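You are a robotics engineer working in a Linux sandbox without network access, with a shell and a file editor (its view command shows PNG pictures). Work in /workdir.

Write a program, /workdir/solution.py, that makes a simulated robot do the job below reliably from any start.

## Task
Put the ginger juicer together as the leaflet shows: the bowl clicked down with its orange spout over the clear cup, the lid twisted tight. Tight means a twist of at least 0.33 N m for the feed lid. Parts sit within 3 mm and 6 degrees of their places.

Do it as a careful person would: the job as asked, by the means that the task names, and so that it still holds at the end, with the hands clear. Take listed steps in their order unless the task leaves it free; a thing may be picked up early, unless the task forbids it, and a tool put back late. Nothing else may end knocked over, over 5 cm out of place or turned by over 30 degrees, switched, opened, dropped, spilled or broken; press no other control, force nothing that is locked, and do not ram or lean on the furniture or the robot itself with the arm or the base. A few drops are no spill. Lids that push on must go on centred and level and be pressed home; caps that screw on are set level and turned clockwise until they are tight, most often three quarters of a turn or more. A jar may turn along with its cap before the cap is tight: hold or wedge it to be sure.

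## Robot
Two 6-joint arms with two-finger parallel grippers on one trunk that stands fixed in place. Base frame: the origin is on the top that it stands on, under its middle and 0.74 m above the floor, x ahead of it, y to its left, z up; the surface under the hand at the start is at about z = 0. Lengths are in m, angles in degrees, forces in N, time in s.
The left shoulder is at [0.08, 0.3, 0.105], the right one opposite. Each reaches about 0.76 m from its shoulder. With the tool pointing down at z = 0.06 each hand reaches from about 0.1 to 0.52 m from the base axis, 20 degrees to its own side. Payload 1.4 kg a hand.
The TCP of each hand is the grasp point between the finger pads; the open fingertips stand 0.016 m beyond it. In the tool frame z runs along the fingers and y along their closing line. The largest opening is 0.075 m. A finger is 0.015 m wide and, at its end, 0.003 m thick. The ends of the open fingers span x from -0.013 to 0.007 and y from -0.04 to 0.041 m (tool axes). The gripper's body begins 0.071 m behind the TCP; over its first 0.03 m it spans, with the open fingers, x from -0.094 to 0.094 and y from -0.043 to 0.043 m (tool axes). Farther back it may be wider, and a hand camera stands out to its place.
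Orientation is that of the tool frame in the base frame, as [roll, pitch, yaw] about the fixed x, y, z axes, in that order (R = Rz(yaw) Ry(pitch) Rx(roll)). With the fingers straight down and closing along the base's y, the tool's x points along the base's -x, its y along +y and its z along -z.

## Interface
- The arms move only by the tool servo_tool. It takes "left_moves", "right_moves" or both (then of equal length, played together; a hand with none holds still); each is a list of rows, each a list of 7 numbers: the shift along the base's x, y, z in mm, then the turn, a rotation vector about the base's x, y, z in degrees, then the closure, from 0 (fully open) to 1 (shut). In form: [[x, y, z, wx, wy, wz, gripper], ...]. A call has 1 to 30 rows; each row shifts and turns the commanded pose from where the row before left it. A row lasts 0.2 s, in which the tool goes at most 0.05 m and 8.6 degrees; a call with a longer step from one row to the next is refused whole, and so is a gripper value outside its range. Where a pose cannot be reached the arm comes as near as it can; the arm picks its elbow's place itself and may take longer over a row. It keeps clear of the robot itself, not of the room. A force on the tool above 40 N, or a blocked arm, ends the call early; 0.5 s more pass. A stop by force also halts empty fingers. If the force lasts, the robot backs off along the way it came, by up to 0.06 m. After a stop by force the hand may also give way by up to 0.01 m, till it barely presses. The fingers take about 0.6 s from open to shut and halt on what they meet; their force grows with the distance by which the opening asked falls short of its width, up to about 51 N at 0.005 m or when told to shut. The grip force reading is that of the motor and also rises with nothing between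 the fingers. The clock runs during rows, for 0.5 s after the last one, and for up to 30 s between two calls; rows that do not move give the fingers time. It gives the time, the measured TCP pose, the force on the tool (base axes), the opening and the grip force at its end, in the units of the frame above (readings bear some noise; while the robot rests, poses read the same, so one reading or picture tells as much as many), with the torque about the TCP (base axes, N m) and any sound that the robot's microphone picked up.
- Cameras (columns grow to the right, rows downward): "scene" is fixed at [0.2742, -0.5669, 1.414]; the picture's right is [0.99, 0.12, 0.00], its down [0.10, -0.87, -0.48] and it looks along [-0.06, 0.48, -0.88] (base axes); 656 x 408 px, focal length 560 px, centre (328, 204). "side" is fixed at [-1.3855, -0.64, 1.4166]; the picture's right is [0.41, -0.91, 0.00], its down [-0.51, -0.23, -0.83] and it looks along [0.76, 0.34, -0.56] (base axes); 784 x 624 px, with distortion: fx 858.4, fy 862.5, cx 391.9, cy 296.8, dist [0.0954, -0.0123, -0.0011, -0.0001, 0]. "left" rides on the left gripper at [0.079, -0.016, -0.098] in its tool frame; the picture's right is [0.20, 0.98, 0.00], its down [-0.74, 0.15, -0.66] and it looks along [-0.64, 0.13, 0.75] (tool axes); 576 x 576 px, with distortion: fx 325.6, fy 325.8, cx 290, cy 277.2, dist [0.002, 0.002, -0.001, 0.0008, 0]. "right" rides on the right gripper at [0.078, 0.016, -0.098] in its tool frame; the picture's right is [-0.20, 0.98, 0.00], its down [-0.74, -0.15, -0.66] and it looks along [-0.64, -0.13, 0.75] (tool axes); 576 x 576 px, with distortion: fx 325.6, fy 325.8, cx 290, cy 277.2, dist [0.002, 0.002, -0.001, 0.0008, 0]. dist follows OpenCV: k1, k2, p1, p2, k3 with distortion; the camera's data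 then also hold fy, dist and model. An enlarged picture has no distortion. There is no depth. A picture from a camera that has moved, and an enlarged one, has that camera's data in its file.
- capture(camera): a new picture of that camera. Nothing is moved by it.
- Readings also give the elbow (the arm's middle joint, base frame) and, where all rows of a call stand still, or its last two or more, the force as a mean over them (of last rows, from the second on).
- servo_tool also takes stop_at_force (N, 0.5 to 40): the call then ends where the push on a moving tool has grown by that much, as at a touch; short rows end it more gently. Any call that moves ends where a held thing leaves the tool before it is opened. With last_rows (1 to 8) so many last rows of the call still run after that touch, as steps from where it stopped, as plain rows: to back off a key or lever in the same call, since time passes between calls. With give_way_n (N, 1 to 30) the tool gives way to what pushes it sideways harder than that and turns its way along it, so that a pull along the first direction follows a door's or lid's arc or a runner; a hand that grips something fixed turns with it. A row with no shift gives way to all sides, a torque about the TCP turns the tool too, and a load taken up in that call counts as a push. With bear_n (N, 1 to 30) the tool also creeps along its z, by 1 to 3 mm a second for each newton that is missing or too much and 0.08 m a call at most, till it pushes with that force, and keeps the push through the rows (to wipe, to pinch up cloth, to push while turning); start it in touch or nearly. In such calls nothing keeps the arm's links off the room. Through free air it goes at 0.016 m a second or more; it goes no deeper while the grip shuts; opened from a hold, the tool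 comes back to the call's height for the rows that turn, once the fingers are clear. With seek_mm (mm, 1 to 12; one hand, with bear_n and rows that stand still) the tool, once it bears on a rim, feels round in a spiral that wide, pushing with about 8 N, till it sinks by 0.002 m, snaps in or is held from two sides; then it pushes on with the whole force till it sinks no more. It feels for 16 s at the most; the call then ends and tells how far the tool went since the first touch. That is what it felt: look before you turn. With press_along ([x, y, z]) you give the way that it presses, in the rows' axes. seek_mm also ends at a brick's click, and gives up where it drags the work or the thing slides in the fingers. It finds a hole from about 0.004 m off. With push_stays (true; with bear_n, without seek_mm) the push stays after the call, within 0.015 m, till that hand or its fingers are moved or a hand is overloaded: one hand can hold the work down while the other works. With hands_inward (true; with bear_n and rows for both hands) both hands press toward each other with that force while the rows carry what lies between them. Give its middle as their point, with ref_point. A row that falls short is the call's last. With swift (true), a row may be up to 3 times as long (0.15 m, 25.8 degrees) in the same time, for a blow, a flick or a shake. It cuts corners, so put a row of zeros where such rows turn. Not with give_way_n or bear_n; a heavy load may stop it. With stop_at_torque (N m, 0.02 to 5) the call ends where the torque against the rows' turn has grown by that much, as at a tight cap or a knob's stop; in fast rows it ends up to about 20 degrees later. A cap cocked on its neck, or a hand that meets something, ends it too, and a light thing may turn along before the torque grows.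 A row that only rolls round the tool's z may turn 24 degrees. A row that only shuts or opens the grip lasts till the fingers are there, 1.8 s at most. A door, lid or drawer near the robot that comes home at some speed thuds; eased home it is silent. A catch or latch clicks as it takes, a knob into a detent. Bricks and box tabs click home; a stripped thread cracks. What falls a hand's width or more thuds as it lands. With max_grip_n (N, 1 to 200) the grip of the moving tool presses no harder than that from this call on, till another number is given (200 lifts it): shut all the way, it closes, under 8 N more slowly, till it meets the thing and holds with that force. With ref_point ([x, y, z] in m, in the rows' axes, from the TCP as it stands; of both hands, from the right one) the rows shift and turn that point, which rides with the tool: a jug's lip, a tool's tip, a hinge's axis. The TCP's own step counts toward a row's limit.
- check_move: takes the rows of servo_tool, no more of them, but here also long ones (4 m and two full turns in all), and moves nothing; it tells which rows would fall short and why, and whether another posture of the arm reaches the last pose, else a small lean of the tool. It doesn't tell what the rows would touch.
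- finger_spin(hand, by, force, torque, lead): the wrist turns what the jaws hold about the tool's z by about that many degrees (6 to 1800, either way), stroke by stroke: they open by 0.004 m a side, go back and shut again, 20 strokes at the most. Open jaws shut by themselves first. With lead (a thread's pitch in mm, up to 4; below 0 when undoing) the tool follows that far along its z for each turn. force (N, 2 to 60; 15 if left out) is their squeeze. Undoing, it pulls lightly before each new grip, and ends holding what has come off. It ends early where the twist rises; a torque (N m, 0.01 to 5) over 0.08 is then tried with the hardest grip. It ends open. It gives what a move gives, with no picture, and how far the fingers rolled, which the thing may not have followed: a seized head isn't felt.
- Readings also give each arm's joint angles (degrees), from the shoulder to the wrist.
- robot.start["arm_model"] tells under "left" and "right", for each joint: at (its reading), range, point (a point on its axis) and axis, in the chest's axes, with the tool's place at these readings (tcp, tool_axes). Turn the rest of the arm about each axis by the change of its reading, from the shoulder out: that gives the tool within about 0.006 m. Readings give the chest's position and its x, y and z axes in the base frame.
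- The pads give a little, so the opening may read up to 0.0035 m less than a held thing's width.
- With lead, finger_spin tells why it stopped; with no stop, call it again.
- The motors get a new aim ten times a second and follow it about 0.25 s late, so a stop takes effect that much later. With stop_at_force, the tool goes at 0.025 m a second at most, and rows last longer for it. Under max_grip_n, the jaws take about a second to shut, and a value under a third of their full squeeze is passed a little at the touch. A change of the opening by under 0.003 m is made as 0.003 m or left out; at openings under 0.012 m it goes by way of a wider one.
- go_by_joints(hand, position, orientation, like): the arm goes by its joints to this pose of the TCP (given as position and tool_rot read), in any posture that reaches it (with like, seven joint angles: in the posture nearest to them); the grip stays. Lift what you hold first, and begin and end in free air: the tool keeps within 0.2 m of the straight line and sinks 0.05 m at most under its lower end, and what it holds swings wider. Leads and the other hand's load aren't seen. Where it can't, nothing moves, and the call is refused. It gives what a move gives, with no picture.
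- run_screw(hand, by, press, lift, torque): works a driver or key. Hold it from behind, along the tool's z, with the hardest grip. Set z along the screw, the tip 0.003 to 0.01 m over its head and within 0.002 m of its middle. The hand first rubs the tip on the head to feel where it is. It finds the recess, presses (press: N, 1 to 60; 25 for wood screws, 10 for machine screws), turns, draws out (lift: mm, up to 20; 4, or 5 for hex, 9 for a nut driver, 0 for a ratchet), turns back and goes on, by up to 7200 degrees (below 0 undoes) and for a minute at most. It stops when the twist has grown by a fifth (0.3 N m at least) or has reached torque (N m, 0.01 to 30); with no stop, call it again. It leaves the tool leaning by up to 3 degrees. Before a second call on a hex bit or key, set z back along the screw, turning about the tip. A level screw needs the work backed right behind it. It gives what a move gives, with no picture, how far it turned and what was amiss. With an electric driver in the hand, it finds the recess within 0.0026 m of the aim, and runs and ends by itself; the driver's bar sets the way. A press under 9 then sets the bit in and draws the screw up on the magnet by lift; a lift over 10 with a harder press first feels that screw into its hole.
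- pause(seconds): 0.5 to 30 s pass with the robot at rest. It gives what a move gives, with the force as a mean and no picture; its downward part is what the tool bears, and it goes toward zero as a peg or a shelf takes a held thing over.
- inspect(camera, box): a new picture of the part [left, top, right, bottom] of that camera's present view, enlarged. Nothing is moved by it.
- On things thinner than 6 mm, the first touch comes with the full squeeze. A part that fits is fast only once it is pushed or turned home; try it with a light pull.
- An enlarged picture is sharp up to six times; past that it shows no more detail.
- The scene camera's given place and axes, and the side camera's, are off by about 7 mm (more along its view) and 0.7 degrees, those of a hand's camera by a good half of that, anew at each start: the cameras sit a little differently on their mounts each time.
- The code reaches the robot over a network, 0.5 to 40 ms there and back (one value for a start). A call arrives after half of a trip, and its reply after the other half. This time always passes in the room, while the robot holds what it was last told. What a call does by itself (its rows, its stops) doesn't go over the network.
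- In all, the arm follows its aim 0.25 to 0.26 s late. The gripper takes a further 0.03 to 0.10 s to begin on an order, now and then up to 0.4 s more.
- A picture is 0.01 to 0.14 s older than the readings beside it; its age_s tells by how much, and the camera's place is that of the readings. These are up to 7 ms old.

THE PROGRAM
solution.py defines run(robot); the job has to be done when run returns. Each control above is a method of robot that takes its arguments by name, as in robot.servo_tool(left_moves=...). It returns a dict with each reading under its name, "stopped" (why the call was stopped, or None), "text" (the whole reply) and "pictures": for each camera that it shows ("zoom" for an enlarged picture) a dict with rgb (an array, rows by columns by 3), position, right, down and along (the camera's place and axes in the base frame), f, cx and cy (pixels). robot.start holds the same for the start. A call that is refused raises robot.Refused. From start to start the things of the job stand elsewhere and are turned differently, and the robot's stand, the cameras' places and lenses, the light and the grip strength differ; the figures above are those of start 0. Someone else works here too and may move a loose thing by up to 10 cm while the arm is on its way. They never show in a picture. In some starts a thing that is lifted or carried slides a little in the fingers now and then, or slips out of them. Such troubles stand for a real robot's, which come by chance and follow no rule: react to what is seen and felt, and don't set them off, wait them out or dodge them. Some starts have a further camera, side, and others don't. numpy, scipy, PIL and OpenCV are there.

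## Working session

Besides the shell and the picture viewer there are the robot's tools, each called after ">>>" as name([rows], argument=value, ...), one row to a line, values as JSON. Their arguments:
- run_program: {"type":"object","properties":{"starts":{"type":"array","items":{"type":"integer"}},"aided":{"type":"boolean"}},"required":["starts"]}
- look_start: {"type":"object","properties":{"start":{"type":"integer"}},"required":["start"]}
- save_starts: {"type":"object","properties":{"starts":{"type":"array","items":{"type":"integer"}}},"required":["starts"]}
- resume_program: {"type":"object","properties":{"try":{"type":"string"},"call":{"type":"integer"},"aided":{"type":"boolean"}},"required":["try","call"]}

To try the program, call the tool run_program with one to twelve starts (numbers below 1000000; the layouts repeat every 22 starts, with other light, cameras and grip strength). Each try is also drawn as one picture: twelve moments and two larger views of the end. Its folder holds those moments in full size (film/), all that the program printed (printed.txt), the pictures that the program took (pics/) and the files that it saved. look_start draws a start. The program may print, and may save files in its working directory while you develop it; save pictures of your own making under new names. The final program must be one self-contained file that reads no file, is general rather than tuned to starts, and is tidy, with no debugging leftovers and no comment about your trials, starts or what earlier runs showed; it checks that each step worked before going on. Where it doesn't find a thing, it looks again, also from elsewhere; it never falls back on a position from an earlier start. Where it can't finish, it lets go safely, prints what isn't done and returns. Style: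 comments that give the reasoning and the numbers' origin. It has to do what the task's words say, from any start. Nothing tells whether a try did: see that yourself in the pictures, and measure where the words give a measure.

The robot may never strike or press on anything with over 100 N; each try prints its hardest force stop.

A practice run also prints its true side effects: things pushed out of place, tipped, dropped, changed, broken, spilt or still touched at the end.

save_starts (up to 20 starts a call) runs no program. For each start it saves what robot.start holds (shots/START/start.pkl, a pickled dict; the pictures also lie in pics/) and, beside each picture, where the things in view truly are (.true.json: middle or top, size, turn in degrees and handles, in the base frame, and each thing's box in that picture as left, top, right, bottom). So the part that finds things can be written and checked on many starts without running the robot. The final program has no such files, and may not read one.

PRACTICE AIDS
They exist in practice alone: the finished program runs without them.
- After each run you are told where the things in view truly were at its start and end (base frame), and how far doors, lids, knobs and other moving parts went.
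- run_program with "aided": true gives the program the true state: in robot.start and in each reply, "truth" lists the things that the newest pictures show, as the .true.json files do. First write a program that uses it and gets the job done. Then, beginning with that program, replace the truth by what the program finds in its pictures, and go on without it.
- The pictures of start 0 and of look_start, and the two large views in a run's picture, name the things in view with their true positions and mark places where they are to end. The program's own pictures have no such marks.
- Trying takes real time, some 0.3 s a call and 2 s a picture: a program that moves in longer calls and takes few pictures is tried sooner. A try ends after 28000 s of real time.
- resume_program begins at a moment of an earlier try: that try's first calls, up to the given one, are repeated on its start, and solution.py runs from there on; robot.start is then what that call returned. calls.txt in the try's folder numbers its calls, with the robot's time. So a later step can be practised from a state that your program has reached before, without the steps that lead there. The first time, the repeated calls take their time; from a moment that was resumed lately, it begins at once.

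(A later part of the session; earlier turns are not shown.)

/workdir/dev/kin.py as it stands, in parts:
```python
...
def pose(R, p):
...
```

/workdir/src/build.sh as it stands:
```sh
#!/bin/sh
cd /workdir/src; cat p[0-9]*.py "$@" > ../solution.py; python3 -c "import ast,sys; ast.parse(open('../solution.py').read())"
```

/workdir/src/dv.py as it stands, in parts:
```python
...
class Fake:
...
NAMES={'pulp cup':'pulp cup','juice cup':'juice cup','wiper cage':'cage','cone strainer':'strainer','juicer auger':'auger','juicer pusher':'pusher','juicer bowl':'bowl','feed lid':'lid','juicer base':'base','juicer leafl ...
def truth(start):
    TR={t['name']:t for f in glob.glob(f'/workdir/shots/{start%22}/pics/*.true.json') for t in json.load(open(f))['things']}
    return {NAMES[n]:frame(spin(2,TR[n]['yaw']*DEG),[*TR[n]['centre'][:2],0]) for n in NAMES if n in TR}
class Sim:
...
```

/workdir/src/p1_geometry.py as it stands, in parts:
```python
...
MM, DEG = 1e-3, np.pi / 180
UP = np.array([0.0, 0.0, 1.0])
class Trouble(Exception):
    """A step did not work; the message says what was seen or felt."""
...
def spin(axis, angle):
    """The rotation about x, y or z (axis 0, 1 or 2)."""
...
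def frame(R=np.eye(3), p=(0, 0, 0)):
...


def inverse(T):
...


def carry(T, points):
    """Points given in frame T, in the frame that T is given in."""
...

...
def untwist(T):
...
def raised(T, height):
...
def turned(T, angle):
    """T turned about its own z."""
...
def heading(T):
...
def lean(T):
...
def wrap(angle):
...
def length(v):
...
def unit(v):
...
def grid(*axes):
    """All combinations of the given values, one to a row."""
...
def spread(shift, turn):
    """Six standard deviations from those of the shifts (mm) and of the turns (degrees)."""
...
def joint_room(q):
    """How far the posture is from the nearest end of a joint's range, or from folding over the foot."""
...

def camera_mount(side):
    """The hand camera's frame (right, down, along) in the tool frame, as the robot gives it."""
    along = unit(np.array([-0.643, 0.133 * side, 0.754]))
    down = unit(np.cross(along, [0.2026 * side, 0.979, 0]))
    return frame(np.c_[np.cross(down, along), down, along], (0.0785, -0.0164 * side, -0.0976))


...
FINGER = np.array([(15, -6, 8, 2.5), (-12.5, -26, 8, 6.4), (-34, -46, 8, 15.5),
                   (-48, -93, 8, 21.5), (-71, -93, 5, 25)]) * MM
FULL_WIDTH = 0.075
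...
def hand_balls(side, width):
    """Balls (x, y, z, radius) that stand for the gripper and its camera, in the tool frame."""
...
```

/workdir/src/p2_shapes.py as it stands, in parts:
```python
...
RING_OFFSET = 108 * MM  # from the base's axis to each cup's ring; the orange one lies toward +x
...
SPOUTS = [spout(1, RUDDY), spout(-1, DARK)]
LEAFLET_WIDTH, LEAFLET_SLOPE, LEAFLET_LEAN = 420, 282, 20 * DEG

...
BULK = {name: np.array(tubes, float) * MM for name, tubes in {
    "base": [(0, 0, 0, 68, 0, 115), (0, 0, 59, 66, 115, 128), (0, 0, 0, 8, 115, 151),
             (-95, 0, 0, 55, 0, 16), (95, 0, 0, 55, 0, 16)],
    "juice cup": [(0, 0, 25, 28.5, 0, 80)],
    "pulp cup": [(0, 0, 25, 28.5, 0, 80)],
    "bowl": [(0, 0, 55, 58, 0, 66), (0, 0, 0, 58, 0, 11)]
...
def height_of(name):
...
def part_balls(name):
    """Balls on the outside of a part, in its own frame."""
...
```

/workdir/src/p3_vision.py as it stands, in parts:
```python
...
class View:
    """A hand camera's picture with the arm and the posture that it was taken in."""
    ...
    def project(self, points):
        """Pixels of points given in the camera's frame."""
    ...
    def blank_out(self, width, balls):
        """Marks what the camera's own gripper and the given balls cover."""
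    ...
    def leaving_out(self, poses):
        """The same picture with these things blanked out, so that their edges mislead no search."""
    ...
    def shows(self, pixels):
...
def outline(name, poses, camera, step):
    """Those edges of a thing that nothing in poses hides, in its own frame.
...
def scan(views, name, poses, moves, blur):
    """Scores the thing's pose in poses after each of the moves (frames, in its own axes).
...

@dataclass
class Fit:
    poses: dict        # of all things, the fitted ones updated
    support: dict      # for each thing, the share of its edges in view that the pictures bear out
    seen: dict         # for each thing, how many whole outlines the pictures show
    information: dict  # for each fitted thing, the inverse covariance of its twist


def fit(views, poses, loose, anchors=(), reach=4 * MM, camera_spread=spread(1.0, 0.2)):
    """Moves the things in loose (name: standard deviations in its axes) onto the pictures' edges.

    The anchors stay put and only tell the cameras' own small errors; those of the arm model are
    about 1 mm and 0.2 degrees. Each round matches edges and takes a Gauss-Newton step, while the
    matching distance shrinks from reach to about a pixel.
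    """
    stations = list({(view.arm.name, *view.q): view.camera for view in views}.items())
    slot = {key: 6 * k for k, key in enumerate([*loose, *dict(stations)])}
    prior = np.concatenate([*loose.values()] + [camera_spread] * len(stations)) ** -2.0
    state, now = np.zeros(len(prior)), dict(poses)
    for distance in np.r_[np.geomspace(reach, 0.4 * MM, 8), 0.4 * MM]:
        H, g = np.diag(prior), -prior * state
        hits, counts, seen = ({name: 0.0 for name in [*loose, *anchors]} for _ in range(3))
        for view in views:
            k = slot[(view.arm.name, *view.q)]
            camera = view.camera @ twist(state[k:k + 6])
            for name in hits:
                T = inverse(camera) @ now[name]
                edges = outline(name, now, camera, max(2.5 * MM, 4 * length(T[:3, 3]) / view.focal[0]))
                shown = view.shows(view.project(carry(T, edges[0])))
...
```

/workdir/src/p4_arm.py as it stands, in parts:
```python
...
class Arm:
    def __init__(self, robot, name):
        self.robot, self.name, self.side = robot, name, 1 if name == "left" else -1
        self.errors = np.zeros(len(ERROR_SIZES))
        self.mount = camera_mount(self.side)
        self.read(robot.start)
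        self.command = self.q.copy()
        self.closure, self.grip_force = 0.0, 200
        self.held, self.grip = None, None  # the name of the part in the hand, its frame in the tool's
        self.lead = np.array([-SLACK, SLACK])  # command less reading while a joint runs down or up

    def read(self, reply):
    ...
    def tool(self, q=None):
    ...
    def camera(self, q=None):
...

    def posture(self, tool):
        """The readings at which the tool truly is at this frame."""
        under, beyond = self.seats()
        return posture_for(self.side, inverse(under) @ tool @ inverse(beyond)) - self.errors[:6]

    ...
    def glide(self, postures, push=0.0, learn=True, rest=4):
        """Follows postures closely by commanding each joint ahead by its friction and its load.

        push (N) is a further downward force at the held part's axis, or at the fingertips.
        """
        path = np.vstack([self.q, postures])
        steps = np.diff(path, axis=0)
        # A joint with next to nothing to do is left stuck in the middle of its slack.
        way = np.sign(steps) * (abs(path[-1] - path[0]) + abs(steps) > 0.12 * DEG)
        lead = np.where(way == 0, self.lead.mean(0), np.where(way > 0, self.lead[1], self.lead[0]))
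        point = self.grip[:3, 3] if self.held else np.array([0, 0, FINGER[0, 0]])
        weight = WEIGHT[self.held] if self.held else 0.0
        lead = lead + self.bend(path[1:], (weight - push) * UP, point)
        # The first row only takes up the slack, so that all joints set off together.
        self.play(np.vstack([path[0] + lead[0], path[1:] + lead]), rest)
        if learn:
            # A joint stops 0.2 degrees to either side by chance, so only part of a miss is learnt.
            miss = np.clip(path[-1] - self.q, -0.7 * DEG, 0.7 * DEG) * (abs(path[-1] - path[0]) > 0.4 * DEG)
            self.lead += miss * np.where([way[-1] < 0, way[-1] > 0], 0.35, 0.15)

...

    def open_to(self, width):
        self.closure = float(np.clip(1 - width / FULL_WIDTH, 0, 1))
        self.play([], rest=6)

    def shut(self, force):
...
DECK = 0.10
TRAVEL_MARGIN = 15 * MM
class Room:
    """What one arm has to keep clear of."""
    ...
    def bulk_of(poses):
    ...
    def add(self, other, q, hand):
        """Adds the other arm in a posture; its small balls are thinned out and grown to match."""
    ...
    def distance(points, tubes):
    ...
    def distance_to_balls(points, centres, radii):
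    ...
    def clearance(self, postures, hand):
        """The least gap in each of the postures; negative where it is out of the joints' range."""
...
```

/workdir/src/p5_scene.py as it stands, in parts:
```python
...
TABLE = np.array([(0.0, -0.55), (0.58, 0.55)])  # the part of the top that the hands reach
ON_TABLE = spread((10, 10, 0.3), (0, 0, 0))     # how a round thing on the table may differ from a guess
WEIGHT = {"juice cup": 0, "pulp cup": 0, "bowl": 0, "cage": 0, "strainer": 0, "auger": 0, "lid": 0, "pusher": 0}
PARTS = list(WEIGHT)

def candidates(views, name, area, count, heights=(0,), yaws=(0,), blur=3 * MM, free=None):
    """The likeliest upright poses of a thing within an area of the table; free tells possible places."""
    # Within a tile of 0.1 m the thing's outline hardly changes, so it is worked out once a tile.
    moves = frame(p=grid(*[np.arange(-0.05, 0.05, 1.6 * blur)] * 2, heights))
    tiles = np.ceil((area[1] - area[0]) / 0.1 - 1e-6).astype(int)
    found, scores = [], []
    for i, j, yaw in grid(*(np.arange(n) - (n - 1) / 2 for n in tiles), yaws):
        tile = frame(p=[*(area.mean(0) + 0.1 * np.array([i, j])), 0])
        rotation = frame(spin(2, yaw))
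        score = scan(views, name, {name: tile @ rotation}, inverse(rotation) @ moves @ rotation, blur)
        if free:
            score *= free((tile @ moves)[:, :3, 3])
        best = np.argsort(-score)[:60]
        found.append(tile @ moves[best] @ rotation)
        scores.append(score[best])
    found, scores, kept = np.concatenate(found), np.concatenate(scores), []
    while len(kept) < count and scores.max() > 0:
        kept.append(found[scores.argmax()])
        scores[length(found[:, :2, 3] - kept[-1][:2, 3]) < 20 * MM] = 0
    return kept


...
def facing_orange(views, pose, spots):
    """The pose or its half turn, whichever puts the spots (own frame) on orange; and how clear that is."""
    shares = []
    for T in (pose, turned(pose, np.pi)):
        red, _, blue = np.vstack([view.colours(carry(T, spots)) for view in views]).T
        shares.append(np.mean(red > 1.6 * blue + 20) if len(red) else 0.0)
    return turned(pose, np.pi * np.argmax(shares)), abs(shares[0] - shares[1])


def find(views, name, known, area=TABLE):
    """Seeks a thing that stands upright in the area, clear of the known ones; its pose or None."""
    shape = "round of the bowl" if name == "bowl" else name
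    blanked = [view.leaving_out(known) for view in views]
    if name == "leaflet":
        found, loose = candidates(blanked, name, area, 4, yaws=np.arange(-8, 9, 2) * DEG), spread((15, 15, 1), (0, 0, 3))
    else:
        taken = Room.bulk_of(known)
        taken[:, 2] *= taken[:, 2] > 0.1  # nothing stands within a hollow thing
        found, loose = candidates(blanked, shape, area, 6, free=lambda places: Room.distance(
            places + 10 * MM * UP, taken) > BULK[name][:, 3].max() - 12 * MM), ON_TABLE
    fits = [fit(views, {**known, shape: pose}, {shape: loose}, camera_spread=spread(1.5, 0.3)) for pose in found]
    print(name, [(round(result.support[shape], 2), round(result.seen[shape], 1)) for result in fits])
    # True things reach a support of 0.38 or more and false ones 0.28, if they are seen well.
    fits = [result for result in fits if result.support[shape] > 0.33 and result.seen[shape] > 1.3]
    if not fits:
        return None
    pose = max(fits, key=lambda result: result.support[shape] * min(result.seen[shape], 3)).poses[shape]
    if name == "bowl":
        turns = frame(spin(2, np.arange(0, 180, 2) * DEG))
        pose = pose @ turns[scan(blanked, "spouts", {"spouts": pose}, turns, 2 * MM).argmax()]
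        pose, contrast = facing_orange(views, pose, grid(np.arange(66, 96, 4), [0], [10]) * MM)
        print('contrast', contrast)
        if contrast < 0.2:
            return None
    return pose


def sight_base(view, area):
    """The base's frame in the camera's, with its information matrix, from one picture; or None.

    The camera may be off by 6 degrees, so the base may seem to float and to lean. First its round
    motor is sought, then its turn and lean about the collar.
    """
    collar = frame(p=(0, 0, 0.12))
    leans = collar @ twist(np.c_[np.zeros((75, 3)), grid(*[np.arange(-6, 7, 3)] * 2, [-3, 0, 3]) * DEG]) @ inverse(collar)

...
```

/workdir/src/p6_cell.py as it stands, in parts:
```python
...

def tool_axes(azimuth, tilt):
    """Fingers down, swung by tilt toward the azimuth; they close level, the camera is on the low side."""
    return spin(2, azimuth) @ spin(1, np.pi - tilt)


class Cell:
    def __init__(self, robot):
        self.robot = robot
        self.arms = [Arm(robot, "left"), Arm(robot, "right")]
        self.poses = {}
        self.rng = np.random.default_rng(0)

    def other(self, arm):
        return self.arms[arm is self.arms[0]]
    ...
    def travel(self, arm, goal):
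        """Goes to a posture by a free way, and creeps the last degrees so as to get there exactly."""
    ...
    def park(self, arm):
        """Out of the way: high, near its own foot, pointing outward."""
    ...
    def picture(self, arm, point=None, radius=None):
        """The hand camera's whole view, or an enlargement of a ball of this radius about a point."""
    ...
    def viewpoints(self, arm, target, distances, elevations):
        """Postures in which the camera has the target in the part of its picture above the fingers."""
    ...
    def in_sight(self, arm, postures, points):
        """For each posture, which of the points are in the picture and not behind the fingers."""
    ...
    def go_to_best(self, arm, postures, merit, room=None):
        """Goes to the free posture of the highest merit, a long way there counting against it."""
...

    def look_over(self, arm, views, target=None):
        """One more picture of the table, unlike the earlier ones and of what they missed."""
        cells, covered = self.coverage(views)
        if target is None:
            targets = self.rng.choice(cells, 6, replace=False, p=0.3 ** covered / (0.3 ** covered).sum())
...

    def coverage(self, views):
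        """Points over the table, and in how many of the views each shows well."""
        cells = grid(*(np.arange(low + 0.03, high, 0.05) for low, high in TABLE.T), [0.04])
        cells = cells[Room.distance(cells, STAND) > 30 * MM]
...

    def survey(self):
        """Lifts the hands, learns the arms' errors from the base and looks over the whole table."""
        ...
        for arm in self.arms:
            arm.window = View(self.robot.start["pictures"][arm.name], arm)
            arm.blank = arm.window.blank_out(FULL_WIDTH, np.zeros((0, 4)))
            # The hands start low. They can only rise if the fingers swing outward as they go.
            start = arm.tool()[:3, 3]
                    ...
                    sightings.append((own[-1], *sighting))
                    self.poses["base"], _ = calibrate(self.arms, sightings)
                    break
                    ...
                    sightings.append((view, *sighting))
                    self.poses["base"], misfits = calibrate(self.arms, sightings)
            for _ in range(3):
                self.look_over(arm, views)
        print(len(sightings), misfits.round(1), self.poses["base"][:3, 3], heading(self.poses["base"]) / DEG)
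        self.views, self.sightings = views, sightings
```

```bash
cd /workdir/src; sed -i 's/LEAFLET_WIDTH, LEAFLET_SLOPE, LEAFLET_LEAN = 420, 282, 20 \* DEG/LEAFLET_WIDTH, LEAFLET_SLOPE, LEAFLET_LEAN = 424, 302, 28.3 * DEG/' p2_shapes.py
python3 - <<'E'
s=open('p5_scene.py').read()
old=s[s.index('WEIGHT = {'):s.index('def candidates(')]
s=s.replace(old,'\n\n')
s=s.replace('''    blanked = [view.leaving_out(known) for view in views]
''','''    blanked = [view.leaving_out({other: T for other, T in known.items() if length((T - known["base"])[:2, 3]) < 0.02})
               for view in views]
''')
open('p5_scene.py','w').write(s)
s=open('p4_arm.py').read()
s=s.replace("weight = WEIGHT[self.held] if self.held else 0.0","weight = PARTS[self.held].weight if self.held else 0.0")
open('p4_arm.py','w').write(s)
s=open('p2_shapes.py').read()
s+='''

@dataclass
class Part:
    """How a loose part is held and where it belongs; lengths in mm, forces in N."""
    wall: float     # radius of the wall that is pinched; 0 where the fingers span the part
    tips: float     # height on the part down to which the fingertips reach
    opening: float  # of the fingers as they come and go
    width: float    # of what they hold
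    force: float    # of the grip
    weight: float
    seat: tuple     # x and z of its place in the base's frame
    mouth: float    # how far over its place it first has to fit into something


# In the leaflet's order. The cage and the strainer stand only 9 and 10 mm proud of what surrounds
# them, so the fingers may reach no deeper.
PARTS = {
    "juice cup": Part(0, 52, 75, 56, 18, 0, (108, 12), 4),
    "pulp cup": Part(0, 52, 75, 56, 18, 0, (-108, 12), 4),
    "bowl": Part(56.5, 42, 32, 4, 50, 0, (0, 115), 36),
    "cage": Part(51.3, 59.5, 30, 5, 50, 0, (0, 120), 61),
    "strainer": Part(45, 68.5, 30, 5, 50, 0, (0, 120), 31),
    "auger": Part(0, 65, 44, 18, 50, 0, (0, 123), 28),
    "lid": Part(0, 70, 75, 48, 50, 0, (0, 170), 11),
    "pusher": Part(0, 63.5, 56, 28, 40, 0, (0, 215), 55),
}
'''
open('p2_shapes.py','w').write(s)
E
cat > p7_plan.py <<'E'


# ---------------------------------------------------------------------------------------------
# Choosing an arm and a grip
# ---------------------------------------------------------------------------------------------

# The wrist cannot point the fingers straight down above z = 0.15, so all grips are tilted.
TILTS = np.arange(15, 71, 5) * DEG
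TURNS = np.arange(0, 360, 10) * DEG


def grips_for(name):
    """The part's frame in the tool's, for each tilt and side (rows) and each way round (columns)."""
    part = PARTS[name]
    tilt, side = grid(TILTS, (-1, 1) if part.wall else (0,)).T
    R = tool_axes(0, tilt)
    # The pads' middle lies 2 mm beyond the fingertip's lowest corner.
    corner = R @ np.array([FINGER[0, 2], 0, FINGER[0, 0]])
    tools = frame(R, np.c_[-2 + 0 * side, side * part.wall, part.tips + 0 * side] * MM - corner)
    return turned(inverse(tools)[:, None], TURNS)


def headroom(name, pose, poses):
    """How far a part has to be raised from this pose to be clear of all that is under and around it."""
    under = [T[2, 3] + height_of(other) for other, T in poses.items()
             if other in BULK and other != name and length((T - pose)[:2, 3]) < 20 * MM]
    return max([DECK, *under]) + TRAVEL_MARGIN + 3 * MM - pose[2, 3]


def rate_grips(arm, name, pose, grips, poses, other=None):
    """From 0 to 1: how freely the arm can hold the part at this pose and lift it. Below 0 it cannot."""
    shape, tools = grips.shape[:-2], (pose @ inverse(grips)).reshape(-1, 4, 4)
    heights = np.array([0, 0.3, 1]) * headroom(name, pose, poses)
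    postures = arm.posture(raised(tools[:, None], heights))
    merit = np.minimum(joint_room(postures).min(1) / (20 * DEG) - 0.1, 1.0)
    good = np.flatnonzero(merit > 0)
    hand = hand_balls(arm.side, PARTS[name].opening * MM)
    # By their design the fingertips fit between the part and what it sits in.
    apart = {other: T for other, T in poses.items() if other == "leaflet" or length((T - pose)[:2, 3]) > 20 * MM}
    for things, balls in ((apart, hand), ({**poses, name: pose}, hand[hand[:, 2] < -20 * MM])):
        gaps = Room(arm, other, things).clearance(postures[good].reshape(-1, 6), balls).reshape(-1, len(heights))
        merit[good] = np.minimum(merit[good], (gaps.min(1) - 5 * MM) / (15 * MM))
    return merit.reshape(shape)


def best_grip(arms, name, start, end, poses):
    """The merit, the arm and the grip that are best for taking a part from start to end."""
    grips, options = grips_for(name), []
    rest = {other: T for other, T in poses.items() if other != name}
    for arm in arms:
        taking, setting = (rate_grips(arm, name, pose, grips, rest) for pose in (start, end))
        if name != "bowl":  # all the others may end any way round
            setting = setting.max(1, keepdims=True)
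        # Of equally free grips the one is best that is least tilted and has the most to spare at both ends.
        merit = np.minimum(taking, setting)
        merit += (merit > 0) * (0.2 * (taking + setting) + 0.3 * np.cos(np.pi - lean(grips)))
        options.append((merit.max(), arm, grips[np.unravel_index(merit.argmax(), merit.shape)]))
    return max(options, key=lambda option: option[0])


def place_of(name, base):
    x, z = PARTS[name].seat
    return base @ frame(p=(x * MM, 0, z * MM))
E
python3 - <<'E'
s=open('/workdir/src/dv.py').read()
s=s.replace("    return {NAMES[n]:frame(spin(2,TR[n]['yaw']*DEG),[*TR[n]['centre'][:2],0]) for n in NAMES if n in TR}","    o={NAMES[n]:frame(spin(2,TR[n]['yaw']*DEG),[*TR[n]['centre'][:2],0]) for n in NAMES if n in TR}\n    o['leaflet']=turned(o['leaflet'],np.pi/2)@frame(p=(-.090,0,0)); return o")
open('/workdir/src/dv.py','w').write(s)
E
cat > t12.py <<'E'
from dv import *
st=pickle.load(open('../shots/0/start.pkl','rb')); cell=Cell(Fake(st))
for s in range(20):
    P=truth(s); o=[]; t=time.time()
    for n in PARTS:
        end=place_of(n,P['base']); m,a,g=best_grip(cell.arms,n,P[n],end,P); P[n]=end
        o.append(f"{n[:4]} {a.name[0]}{180-lean(g)/DEG:.0f} {m:+.2f}"+('!' if m<=0 else ' '))
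    print(f'{s:2d}',' '.join(o),round(time.time()-t,1),flush=True)
E
./build.sh; python3 t12.py
```

```text
 0 juic r40 +1.10  pulp l35 +1.20  bowl l25 +1.16  cage l40 +1.17  stra l40 +1.36  auge l50 +1.00  lid r55 +1.57  push l55 +1.49  1.9
 1 juic r40 +1.37  pulp l45 +1.51  bowl r65 -0.51! cage l40 +1.39  stra l50 +0.99  auge r40 +1.33  lid r45 +1.61  push r55 +1.57  1.9
 2 juic r40 +1.43  pulp l35 +1.01  bowl l25 +1.16  cage l35 +1.05  stra l40 +1.36  auge l50 +0.98  lid r55 +1.57  push r65 +1.33  1.8
 3 juic r30 +1.27  pulp l40 +1.41  bowl l25 +1.09  cage l40 +1.47  stra l40 +1.43  auge r45 +1.26  lid r50 +1.59  push r55 +1.56  1.9
 4 juic r55 +0.40  pulp l40 +1.38  bowl l25 +1.16  cage l40 +1.51  stra l40 +1.36  auge l50 +0.96  lid l50 +1.59  push r65 +1.33  1.7
 5 juic r40 +1.38  pulp l50 +1.59  bowl l30 +1.04  cage r40 +1.60  stra r35 +0.74  auge l45 +1.26  lid r45 +1.61  push r55 +1.57  1.9
 6 juic r50 +1.57  pulp l35 +1.20  bowl l25 +1.16  cage l40 +1.54  stra l40 +1.36  auge l40 +0.98  lid l50 +1.59  push l60 +1.55  1.7
 7 juic r50 +1.52  pulp l55 +1.56  bowl l40 -0.28! cage l40 +1.60  stra l40 +1.43  auge r45 +1.26  lid r50 +1.59  push l55 +1.57  1.9
 8 juic r30 +1.19  pulp l45 +1.51  bowl l30 +1.04  cage l40 +1.48  stra r40 +1.11  auge r40 +1.34  lid r45 +1.61  push r55 +1.57  1.9
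 9 juic r45 +1.54  pulp l35 +1.20  bowl l25 +1.16  cage l40 +1.60  stra l40 +1.36  auge l45 +1.08  lid l50 +1.59  push l60 +1.55  1.9
10 juic r30 +1.27  pulp r45 -0.00! bowl l25 +1.09  cage l40 +1.60  stra l40 +1.43  auge r45 +1.26  lid r50 +1.59  push l55 +1.57  1.9
11 juic r50 +1.59  pulp l35 +1.34  bowl l25 +1.09  cage l40 +1.34  stra l45 +1.25  auge r45 +1.26  lid r50 +1.59  push l55 +1.57  1.8
12 juic r40 +1.34  pulp l50 +1.57  bowl l25 +1.16  cage l40 +1.16  stra l40 +1.36  auge l40 +1.29  lid r55 +1.57  push r65 +1.33  1.9
13 juic r55 +1.51  pulp l40 +1.07  bowl l40 +0.57  cage r40 +1.60  stra r40 +0.70  auge r40 +1.34  lid r45 +1.61  push r55 +1.57  1.9
14 juic r50 +1.57  pulp l35 +1.34  bowl l25 +1.09  cage l40 +1.50  stra l45 +1.25  auge r45 +1.26  lid r50 +1.59  push r55 +1.56  1.8
15 juic r35 +1.32  pulp l50 +1.57  bowl l30 +1.04  cage l40 +1.54  stra l50 +0.93  auge r40 +1.34  lid r45 +1.61  push r55 +1.57  1.9
16 juic r55 +1.57  pulp l50 +1.56  bowl l30 +1.04  cage r45 +1.35  stra r45 +1.23  auge r40 +1.34  lid r45 +1.61  push r55 +1.57  1.9
17 juic r65 +0.38  pulp l35 +1.18  bowl l45 +0.24  cage l40 +1.37  stra l40 +1.36  auge l45 +1.18  lid r55 +1.57  push r65 +0.94  1.7
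18 juic r50 +1.59  pulp l45 +1.45  bowl l25 +1.16  cage l40 +1.28  stra l40 +1.36  auge l45 +1.23  lid r55 +1.57  push l60 +1.55  1.6
19 juic r30 +1.09  pulp l45 +1.54  bowl l30 +1.04  cage r40 +1.60  stra r40 +1.36  auge r40 +1.34  lid r45 +1.61  push r55 +1.57  1.9
```

```bash
cd /workdir/src; python3 - <<'E'
s=open('p5_scene.py').read()
s=s.replace('''    print(name, [(round(result.support[shape], 2), round(result.seen[shape], 1)) for result in fits])
''','').replace('''        print('contrast', contrast)
''','')
old=s[s.index('def find(views'):s.index('def sight_base(')]
new='''def room_for(name, places, poses):
    """The gap between a part set down at these places and what else stands on the table."""
    tubes = Room.bulk_of(poses)
    tubes[:, 2] *= tubes[:, 2] > 0.1  # nothing is to stand within a hollow thing
    return Room.distance(places + 10 * MM * UP, tubes) - BULK[name][:, 3].max()


def find(views, name, known, area):
    """Seeks a thing that stands upright in the area, clear of the known ones; its pose or None."""
    def free(places):
        return name == "leaflet" or room_for(name, places, known) > -12 * MM

    shape = "round of the bowl" if name == "bowl" else name
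    yaws, loose = ((np.arange(-8, 9, 2) * DEG, spread((15, 15, 1), (0, 0, 3))) if name == "leaflet" else ([0], ON_TABLE))
    blanked = [view.leaving_out(on_axis(known["base"], known)) for view in views]
    fits = [fit(views, {**known, shape: pose}, {shape: loose}, camera_spread=spread(1.5, 0.3))
            for pose in candidates(blanked, shape, area, 5, yaws=yaws, free=free)]
    # In well seen things the support is 0.32 or more if they are true, 0.24 at most if they are false.
    fits = [result for result in fits if result.support[shape] > 0.29 and result.seen[shape] > 1.3
            and free(result.poses[shape][:3, 3])]
    if not fits:
        return None
    pose = max(fits, key=lambda result: result.support[shape] * min(result.seen[shape], 3)).poses[shape]
    if name != "bowl":
        return pose
    turns = frame(spin(2, np.arange(0, 180, 2) * DEG))
    pose = pose @ turns[scan(blanked, "spouts", {"spouts": pose}, turns, 2 * MM).argmax()]
    pose = fit(views, {**known, name: pose}, {name: loose_spread(name, 2, 0)}).poses[name]
    return facing_orange(views, pose, grid(np.arange(66, 96, 4), [0], [10]) * MM)


'''
s=s.replace(old,new)
s=s.replace('''"""The pose or its half turn, whichever puts the spots (own frame) on orange; and how clear that is."""''','''"""The pose or its half turn, whichever puts the spots (own frame) on orange; None if that is unclear."""''')
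s=s.replace("    return turned(pose, np.pi * np.argmax(shares)), abs(shares[0] - shares[1])","    return turned(pose, np.pi * np.argmax(shares)) if abs(shares[0] - shares[1]) > 0.2 else None")
s=s.replace('''def candidates(''','''def loose_spread(name, shift, tilt):
    """How far a part may be from a guess (mm, degrees). Only the bowl shows which way it is turned."""
    return spread(shift, (tilt, tilt, 3 * (name == "bowl")))


def on_axis(pose, poses):
    """Those things that are stacked with one at this pose."""
    return {name: T for name, T in poses.items() if name in BULK and length((T - pose)[:2, 3]) < 20 * MM}


def candidates(''',1)
open('p5_scene.py','w').write(s)

s=open('p7_plan.py').read()
s=s.replace('''    under = [T[2, 3] + height_of(other) for other, T in poses.items()
             if other in BULK and other != name and length((T - pose)[:2, 3]) < 20 * MM]
''','''    under = [T[2, 3] + height_of(other) for other, T in on_axis(pose, poses).items() if other != name]
''')
s=s.replace('''{other: T for other, T in poses.items() if other == "leaflet" or length((T - pose)[:2, 3]) > 20 * MM}''','''{other: T for other, T in poses.items() if other not in on_axis(pose, poses)}''')
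open('p6_plan.py','w').write(s)

s=open('p4_arm.py').read()
s=s.replace('''        self.read(robot.start)
''','''        self.read(robot.start)
        self.window = View(robot.start["pictures"][name], self)  # tells what the fingers leave of the camera's view
        self.window.blank_out(FULL_WIDTH, np.zeros((0, 4)))
''')
s=s.replace('''    def posture(self, tool):''','''    def load(self):
        """The frame of the held part."""
        return self.tool() @ self.grip

    def posture(self, tool):''')
s=s.replace('''    def open_to(self''','''    def carry_to(self, pose, **options):
        self.glide(self.line(pose @ inverse(self.grip)), **options)

    def open_to(self''')
open('p4_arm.py','w').write(s)

s=open('p6_cell.py').read()
s=s.replace('''            arm.window = View(self.robot.start["pictures"][arm.name], arm)
            arm.blank = arm.window.blank_out(FULL_WIDTH, np.zeros((0, 4)))
''','')
old=s[s.index("        print(len(sightings)"):]
s=s.replace(old,'''        # The base's own frame has the orange ring on its +x side.
        ring = np.array([RING_OFFSET, 0, 16 * MM]) + 30 * MM * spin(2, TURNS)[:, :, 0]
        self.poses["base"] = facing_orange(views, self.poses["base"], ring)
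        if self.poses["base"] is None:
            raise Trouble("the base's orange ring is not to be seen")
        # Bold things come first, since what is found cannot be mistaken for a later one.
        for name in ("leaflet", "lid", "cage", "strainer", "pulp cup", "bowl", "pusher", "auger", "juice cup"):
            self.seek(name, views, LEAFLET_AREA if name == "leaflet" else TABLE)

    def seek(self, name, views, area):
        """Finds a thing in the views; takes more of them, with either arm, until it shows."""
        self.poses.pop(name, None)
        for attempt in range(7):
            pose = find(views, name, self.poses, area)
            if pose is not None:
                self.poses[name] = pose
                return
            arm = self.arms[attempt % 2]
            self.park(self.other(arm))
            for _ in range(3):
                self.look_over(arm, views, area=area)
        raise Trouble(f"the {name} is not to be seen")
''')
s=s.replace("def look_over(self, arm, views, target=None):","def look_over(self, arm, views, target=None, area=TABLE):").replace("cells, covered = self.coverage(views)\n","cells, covered = self.coverage(views, area)\n")
s=s.replace("def coverage(self, views):","def coverage(self, views, area):").replace("for low, high in TABLE.T","for low, high in area.T")
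s=s.replace("self.poses[\"base\"], misfits = calibrate","self.poses[\"base\"], _ = calibrate")
old=s[s.index("def tool_axes("):s.index("class Cell")]
s=s.replace(old,'')
open('p7_cell.py','w').write(s)
g=open('p1_geometry.py').read()
g=g.replace("def camera_mount(",old+"def camera_mount(")
open('p1_geometry.py','w').write(g)
s=open('p5_scene.py').read()
s=s.replace("ON_TABLE = ","LEAFLET_AREA = np.array([(0.44, -0.3), (0.64, 0.4)])\nON_TABLE = ",1)
open('p5_scene.py','w').write(s)
E
rm p6_cell.py p7_plan.py
cat > p8_job.py <<'E'


# ---------------------------------------------------------------------------------------------
# The job
# ---------------------------------------------------------------------------------------------

class Job(Cell):
    def settle(self):
        reply = self.robot.pause(seconds=0.5)
        for arm in self.arms:
            arm.read(reply)

    def face(self, arm, points, wish, room=None):
        """Brings the camera to where it sees the most of these points; wish rates the postures further."""
        postures = self.viewpoints(arm, points.mean(0), (0.22, 0.28, 0.35), (15, 25, 35, 50, 65))
        merit = 2 * self.in_sight(arm, postures, points).mean(1) + wish(postures)
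        best = np.argsort(-merit)[:1500]
        eyes = arm.camera(postures[best])[:, None, None, :3, 3]
        # Lines of sight start 60 mm out from the points, clear of the thing that these lie on.
        rays = points[::4, None] + np.arange(0.06, 0.2, 0.025)[:, None] * unit(eyes - points[::4, None])
        room = room or self.room(arm)
        hidden = np.array([(np.minimum(room.distance(ray, room.tubes), room.distance_to_balls(ray, *room.others)) < 0)
                           .any(1).mean() for ray in rays])
        self.go_to_best(arm, postures[best], merit[best] - 2 * hidden, room)

    def take(self, arm, name, grip):
        pose = self.poses[name]
        part = PARTS[name]
        hover = arm.posture(raised(pose @ inverse(grip), headroom(name, pose, self.poses)))
        arm.closure = 1 - part.opening * MM / FULL_WIDTH
        self.face(arm, carry(pose, part_balls(name)[:, :3]), lambda postures: -length(postures - hover) / (200 * DEG))
        self.settle()
        result = fit([self.picture(arm)], self.poses, {name: loose_spread(name, 6, 0.7)}, reach=6 * MM)
        pose = result.poses[name]
        pose = frame(spin(2, heading(pose)), pose[:3, 3])
        self.travel(arm, arm.posture(raised(pose @ inverse(grip), headroom(name, pose, self.poses))))
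        arm.glide(arm.line(raised(pose @ inverse(grip), height_of(name) - (part.tips - 12) * MM)))
        self.settle()
        result = fit([self.picture(arm)], {**self.poses, name: pose}, {name: loose_spread(name, 4, 0.7)}, camera_spread=spread(0, 0))
        pose = result.poses[name]
        arm.glide(arm.line(pose @ inverse(grip)))
        arm.grip = inverse(arm.tool()) @ pose
        arm.shut(part.force)
        arm.held = name
        arm.carry_to(raised(pose, headroom(name, pose, self.poses)))
        self.watch(arm)

    def watch(self, arm, observer=None, point=None):
        """Measures where the held part is."""
        self.settle()
        name, views = arm.held, [self.picture(arm)]
        if observer:
            views.append(self.picture(observer, point, 0.11))
        result = fit(views, {**self.poses, name: arm.load()}, {name: loose_spread(name, 3, 2)},
                     anchors=["base"] if observer else [], camera_spread=spread(1.0, 0.2) * bool(observer) + 1e-7)
        self.poses[name] = result.poses[name]
        arm.grip = inverse(arm.tool()) @ result.poses[name]
        return result

    def bring(self, arm, target):
        """Carries the held part over its place, and the other camera to beside it."""
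        name, observer = arm.held, self.other(arm)
        rest = {other: T for other, T in self.poses.items() if other != name}
        if name != "bowl":
            merit = rate_grips(arm, name, target, turned(arm.grip, -TURNS), rest)
            target = turned(target, TURNS[(merit + 0.5 * np.roll(merit, 1) + 0.5 * np.roll(merit, -1)).argmax()])
        self.travel(arm, arm.posture(raised(target, headroom(name, target, rest)) @ inverse(arm.grip)))
        room = self.room(observer, without=[name])
        for height in (0, 0.5):
            room.add(arm, arm.posture(raised(target, height * headroom(name, target, rest)) @ inverse(arm.grip)), arm.hand())
        mouth = raised(target, PARTS[name].mouth * MM)
        radius = BULK[name][:, 3].max()
        ring = radius * spin(2, TURNS[::3])[:, :, 0]
        points = np.vstack([carry(mouth, ring + z * UP) for z in (-0.04, 0, 0.04)])
        own = unit((arm.camera() - target)[:2, 3])

        def wish(postures):
            way = (observer.camera(postures) - mouth)[:, :3, 3]
            return -0.5 * abs(unit(way[:, :2]) @ own) - abs(unit(way)[:, 2] - 0.35) - 2 * length(way)

        observer.closure = 0.0
        self.face(observer, points, wish, room)
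        return target
E
cat > dev.py <<'E'


# ======================================= DEV ==========================================
import pickle, time, os, sys
np.set_printoptions(precision=2, suppress=True, linewidth=200)
NAMES={'pulp cup':'pulp cup','juice cup':'juice cup','wiper cage':'cage','cone strainer':'strainer','juicer auger':'auger','juicer pusher':'pusher','juicer bowl':'bowl','feed lid':'lid','juicer base':'base'}
class Spy:
    def __init__(s, robot, n=0): s.robot, s.start, s.n, s.truth, s.last = robot, robot.start, n, {}, None
    def __getattr__(s, k):
        f = getattr(s.robot, k)
        if not callable(f) or k == 'Refused': return f
        def call(**kw):
            r = f(**kw); s.n += 1; s.last = r
            for t in r.get('truth') or (): s.truth[NAMES.get(t['name'], t['name'])] = (s.n, t)
            if r.get('stopped'): print(f'  [{s.n}] STOPPED', r['stopped'])
            for line in r['text'].splitlines():
                if any(w in line.lower() for w in ('sound', 'click', 'thud', 'crack', 'heard')): print(f'  [{s.n}] {line}')
            return r
        return call
def dots(im, uv, c=(255, 0, 255), r=6):
    for p in uv: cv2.circle(im, (int(p[0] * 8), int(p[1] * 8)), r, c, -1, cv2.LINE_AA, 3)
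def overlay(v, poses, names, step=0.005):
    im = np.ascontiguousarray(v.image[..., ::-1].clip(0, 255).astype(np.uint8))
    for n, c in zip(names, [(255, 0, 255), (255, 255, 0), (0, 255, 0), (0, 255, 255), (0, 0, 255), (255, 0, 0)] * 3):
        P, *_ = outline(n, poses, v.camera, step); uv = v.project(carry(inverse(v.camera) @ poses[n], P)); dots(im, uv[v.shows(uv)], c)
    return im
JOB = None
def rel(T):
    """pose relative to base in world-like axes, mm / deg"""
    b = JOB.poses['base']; R = spin(2, heading(b) + np.pi / 2); p = R.T @ (T - b)[:3, 3]; z = R.T @ T[:3, 2]
    return f"({p[0]/MM:.1f},{p[1]/MM:.1f},{p[2]/MM:.1f}) lean({z[0]/DEG:.1f},{z[1]/DEG:.1f}) yaw {wrap(heading(T)-heading(b))/DEG:.1f}"
def true_rel(name):
    tr = JOB.robot.truth
    if name not in tr or 'base' not in tr: return ''
    n, t = tr[name]; b = tr['base'][1]
    return f"| true[{n}] ({(t['centre'][0]-b['centre'][0])/MM:.0f},{(t['centre'][1]-b['centre'][1])/MM:.0f},{t['foot_top_z'][0]/MM:.0f}..{t['foot_top_z'][1]/MM:.0f}) tilt {t['tilt']} yaw {wrap((t['yaw']-b['yaw'])*DEG)/DEG:.0f}"
_fit = fit
def fit(views, poses, loose, anchors=(), **k):
    r = _fit(views, poses, loose, anchors, **k)
    caller = sys._getframe(1).f_code.co_name
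    if caller not in ('refined', '<listcomp>', 'find') and JOB:
        n = JOB.robot.n
        for name in loose:
            if name not in BULK: continue
            d = untwist(inverse(poses[name]) @ r.poses[name])
            print(f"  [{n}] {caller} {name} {rel(r.poses[name])} sup {r.support[name]:.2f}/{r.seen[name]:.1f} moved {length(d[:3])/MM:.1f}mm {length(d[3:])/DEG:.1f}d",
                  ' '.join(f"{a}:{r.support[a]:.2f}/{r.seen[a]:.1f}" for a in anchors), true_rel(name))
        cv2.imwrite(f'fit_{n:04d}.jpg', np.hstack([overlay(v, r.poses, [*loose, *anchors]) for v in views[-3:]]))
        if os.environ.get('KEEP', '1') == '1':
            pickle.dump(dict(views=[dict(arm=v.arm.name, q=v.q, image=v.image.astype(np.float16), focal=v.focal, centre=v.centre, distortion=v.distortion, free=np.packbits(v.free)) for v in views],
                             poses=poses, loose=loose, anchors=anchors, k=k, arms=[(a.errors, a.mount) for a in JOB.arms], result=r.poses, truth=dict(JOB.robot.truth)), open(f'fit_{n:04d}.pkl', 'wb'))
    return r
def checkpoint(label, **extra):
    j = JOB; n = j.robot.n
    arms = [{k: v for k, v in vars(a).items() if k not in ('robot', 'window')} for a in j.arms]
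    pickle.dump(dict(n=n, arms=arms, job={k: v for k, v in vars(j).items() if k not in ('robot', 'arms')}, truth=j.robot.truth, extra=extra), open(f'state_{n}.pkl', 'wb'))
    print(f'== checkpoint {label}: call {n}')
def begin(robot, state=None):
    global JOB
    spy = Spy(robot); extra = {}
    if state:
        spy.start = dict(robot.start)
        if len(spy.start.get('pictures') or {}) < 2 or 'left' not in spy.start['pictures'] or 'right' not in spy.start['pictures']:
            spy.start['pictures'] = pickle.load(open('/workdir/shots/0/start.pkl', 'rb'))['pictures']
        if 'left_position' not in spy.start: spy.start.update({k: v for k, v in robot.pause(seconds=0.5).items() if k != 'pictures'}); spy.n += 1
    JOB = Job(spy)
    if state:
        D = pickle.load(open(state, 'rb')); spy.n += D['n']; spy.truth = D['truth']; vars(JOB).update(D['job']); extra = D['extra']
        for a, d in zip(JOB.arms, D['arms']): vars(a).update(d)
    return JOB, extra
def force(arm):
    r = JOB.robot.last
    return f"F {np.array(r[arm.name+'_wrist_force'])} M {np.array(r[arm.name+'_moment'])} w {arm.width/MM:.1f} g {r[arm.name+'_finger_force']}"
E
cat > x1.py <<'E'
def run(robot):
    job, _ = begin(robot)
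    job.survey()
    for n in PARTS: print(n, rel(job.poses[n]), true_rel(n))
    for arm in job.arms: job.park(arm)
    checkpoint('surveyed')
    for name in ('juice cup', 'pulp cup'):
        target = place_of(name, job.poses['base'])
        merit, arm, grip = best_grip(job.arms, name, job.poses[name], target, job.poses)
        print('plan', name, arm.name, merit, 180 - lean(grip) / DEG)
        job.take(arm, name, grip); print(force(arm))
        target = job.bring(arm, target); obs = job.other(arm)
        for h in (30, 12, 6, 0):
            arm.carry_to(raised(target, h * MM)); print('h', h, rel(arm.load()), force(arm))
            job.watch(arm, obs, target[:3, 3] + 0.03 * UP)
        arm.held = None; arm.open_to(PARTS[name].opening * MM)
        arm.glide(arm.line(raised(arm.tool(), 0.1)))
        job.settle()
        r = fit([job.picture(obs, target[:3, 3] + 0.03 * UP, 0.11)], job.poses, {name: loose_spread(name, 3, 2)}, ['base'])
        job.poses[name] = r.poses[name]
        job.park(obs); job.park(arm)
        checkpoint(name)
E
./build.sh dev.py x1.py
```

```text
(no output)
```

>>> run_program(starts=[25], aided=true)

```text
start 25: the program crashed; ended at 299 s after 106 calls; force stops 0; side effects: none; picture: runs/013_start25/film.png
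truly, at the start (base frame, m): pulp cup middle [0.102, -0.172, 0.04], turned -23.0 degrees; juice cup middle [0.161, 0.034, 0.04], turned -139.0 degrees; wiper cage middle [0.253, 0.343, 0.035], turned 155.0 degrees; cone strainer middle [0.27, -0.205, 0.04], turned -90.0 degrees; juicer auger middle [0.464, -0.098, 0.041], turned -85.0 degrees; juicer pusher middle [0.155, 0.16, 0.042], turned -96.0 degrees; juicer bowl middle [0.418, 0.3, 0.033], turned -82.0 degrees; feed lid middle [0.419, -0.233, 0.05], turned -67.0 degrees; drip pan middle [0.281, -0.496, 0.015], turned -65.0 degrees; cross bar middle [0.44, -0.52, 0.012], turned -87.0 degrees; juicer base middle [0.33, 0.045, 0.076], turned -90.0 degrees; juicer leaflet middle [0.619, 0.045, 0.133], turned -90.0 degrees; honey press frame middle [0.33, -0.705, 0.08], turned -90.0 degrees
truly, at the end (base frame, m): pulp cup middle [0.102, -0.172, 0.04], turned -23.0 degrees; juice cup middle [0.161, 0.034, 0.04], turned -139.0 degrees; wiper cage middle [0.253, 0.343, 0.035], turned 155.0 degrees; cone strainer middle [0.27, -0.205, 0.04], turned -90.0 degrees; juicer auger middle [0.464, -0.098, 0.041], turned -85.0 degrees; juicer pusher middle [0.155, 0.16, 0.042], turned -96.0 degrees; juicer bowl middle [0.418, 0.3, 0.033], turned -82.0 degrees; feed lid middle [0.419, -0.233, 0.05], turned -67.0 degrees; drip pan middle [0.281, -0.496, 0.015], turned -65.0 degrees; cross bar middle [0.44, -0.52, 0.012], turned -87.0 degrees; honey press frame middle [0.33, -0.705, 0.08], turned -90.0 degrees; juicer base middle [0.33, 0.045, 0.076], turned -90.0 degrees
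Traceback (most recent call last):
  File "solution.py", line 1430, in run
    job.survey()
    ~~~~~~~~~~^^
  File "solution.py", line 1257, in survey
    self.seek(name, views, LEAFLET_AREA if name == "leaflet" else TABLE)
    ~~~~~~~~~^^^^^^^^^^^^^^^^^^^^^^^^^^^^^^^^^^^^^^^^^^^^^^^^^^^^^^^^^^^
  File "solution.py", line 1270, in seek
    self.look_over(arm, views, area=area)
    ~~~~~~~~~~~~~~^^^^^^^^^^^^^^^^^^^^^^^
  File "solution.py", line 1200, in look_over
    self.go_to_best(arm, postures, gain / max(gain.max(initial=0), 1) + novelty / (50 * DEG))
    ~~~~~~~~~~~~~~~^^^^^^^^^^^^^^^^^^^^^^^^^^^^^^^^^^^^^^^^^^^^^^^^^^^^^^^^^^^^^^^^^^^^^^^^^^
  File "solution.py", line 1186, in go_to_best
    self.travel(arm, postures[free[0]])
    ~~~~~~~~~~~^^^^^^^^^^^^^^^^^^^^^^^^
  File "solution.py", line 1142, in travel
    raise Trouble(f"the {arm.name} arm did not get where it was sent")
<run_path>.Trouble: the left arm did not get where it was sent
```

```bash
cd /workdir/runs/013_start25; ls; cat printed.txt | head; tail -n 42 calls.txt | cut -c1-220; ls pics | tail -5
```

```text
calls.txt
film
film.png
pics
printed.txt
solution.py
Traceback (most recent call last):
  File "solution.py", line 1430, in run
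    job.survey()
    ~~~~~~~~~~^^
  File "solution.py", line 1257, in survey
    self.seek(name, views, LEAFLET_AREA if name == "leaflet" else TABLE)
65 148.0 s servo_tool
66 148.1 s capture
67 153.1 s servo_tool
68 154.8 s servo_tool
69 154.8 s capture
70 191.3 s servo_tool
71 192.1 s servo_tool
72 193.8 s servo_tool
73 199.5 s servo_tool
74 201.2 s servo_tool
75 201.2 s capture
76 202.9 s servo_tool
77 204.6 s servo_tool
78 204.6 s capture
79 208.2 s servo_tool
80 209.9 s servo_tool
81 209.9 s capture
82 227.9 s servo_tool
83 229.6 s servo_tool
84 235.1 s servo_tool
85 236.8 s servo_tool
86 236.8 s capture
87 239.1 s servo_tool
88 240.8 s servo_tool
89 240.8 s capture
90 243.1 s servo_tool
91 244.9 s servo_tool
92 244.9 s capture
93 264.3 s servo_tool
94 266.2 s servo_tool
95 267.9 s servo_tool
96 274.2 s servo_tool
97 275.9 s servo_tool
98 275.9 s capture
99 278.9 s servo_tool
100 280.9 s servo_tool
101 280.9 s capture
102 291.7 s servo_tool
103 292.4 s servo_tool
104 294.6 s servo_tool
105 296.7 s servo_tool
106 298.8 s servo_tool
117_right.png
124_left.json
124_left.png
128_left.json
128_left.png
```

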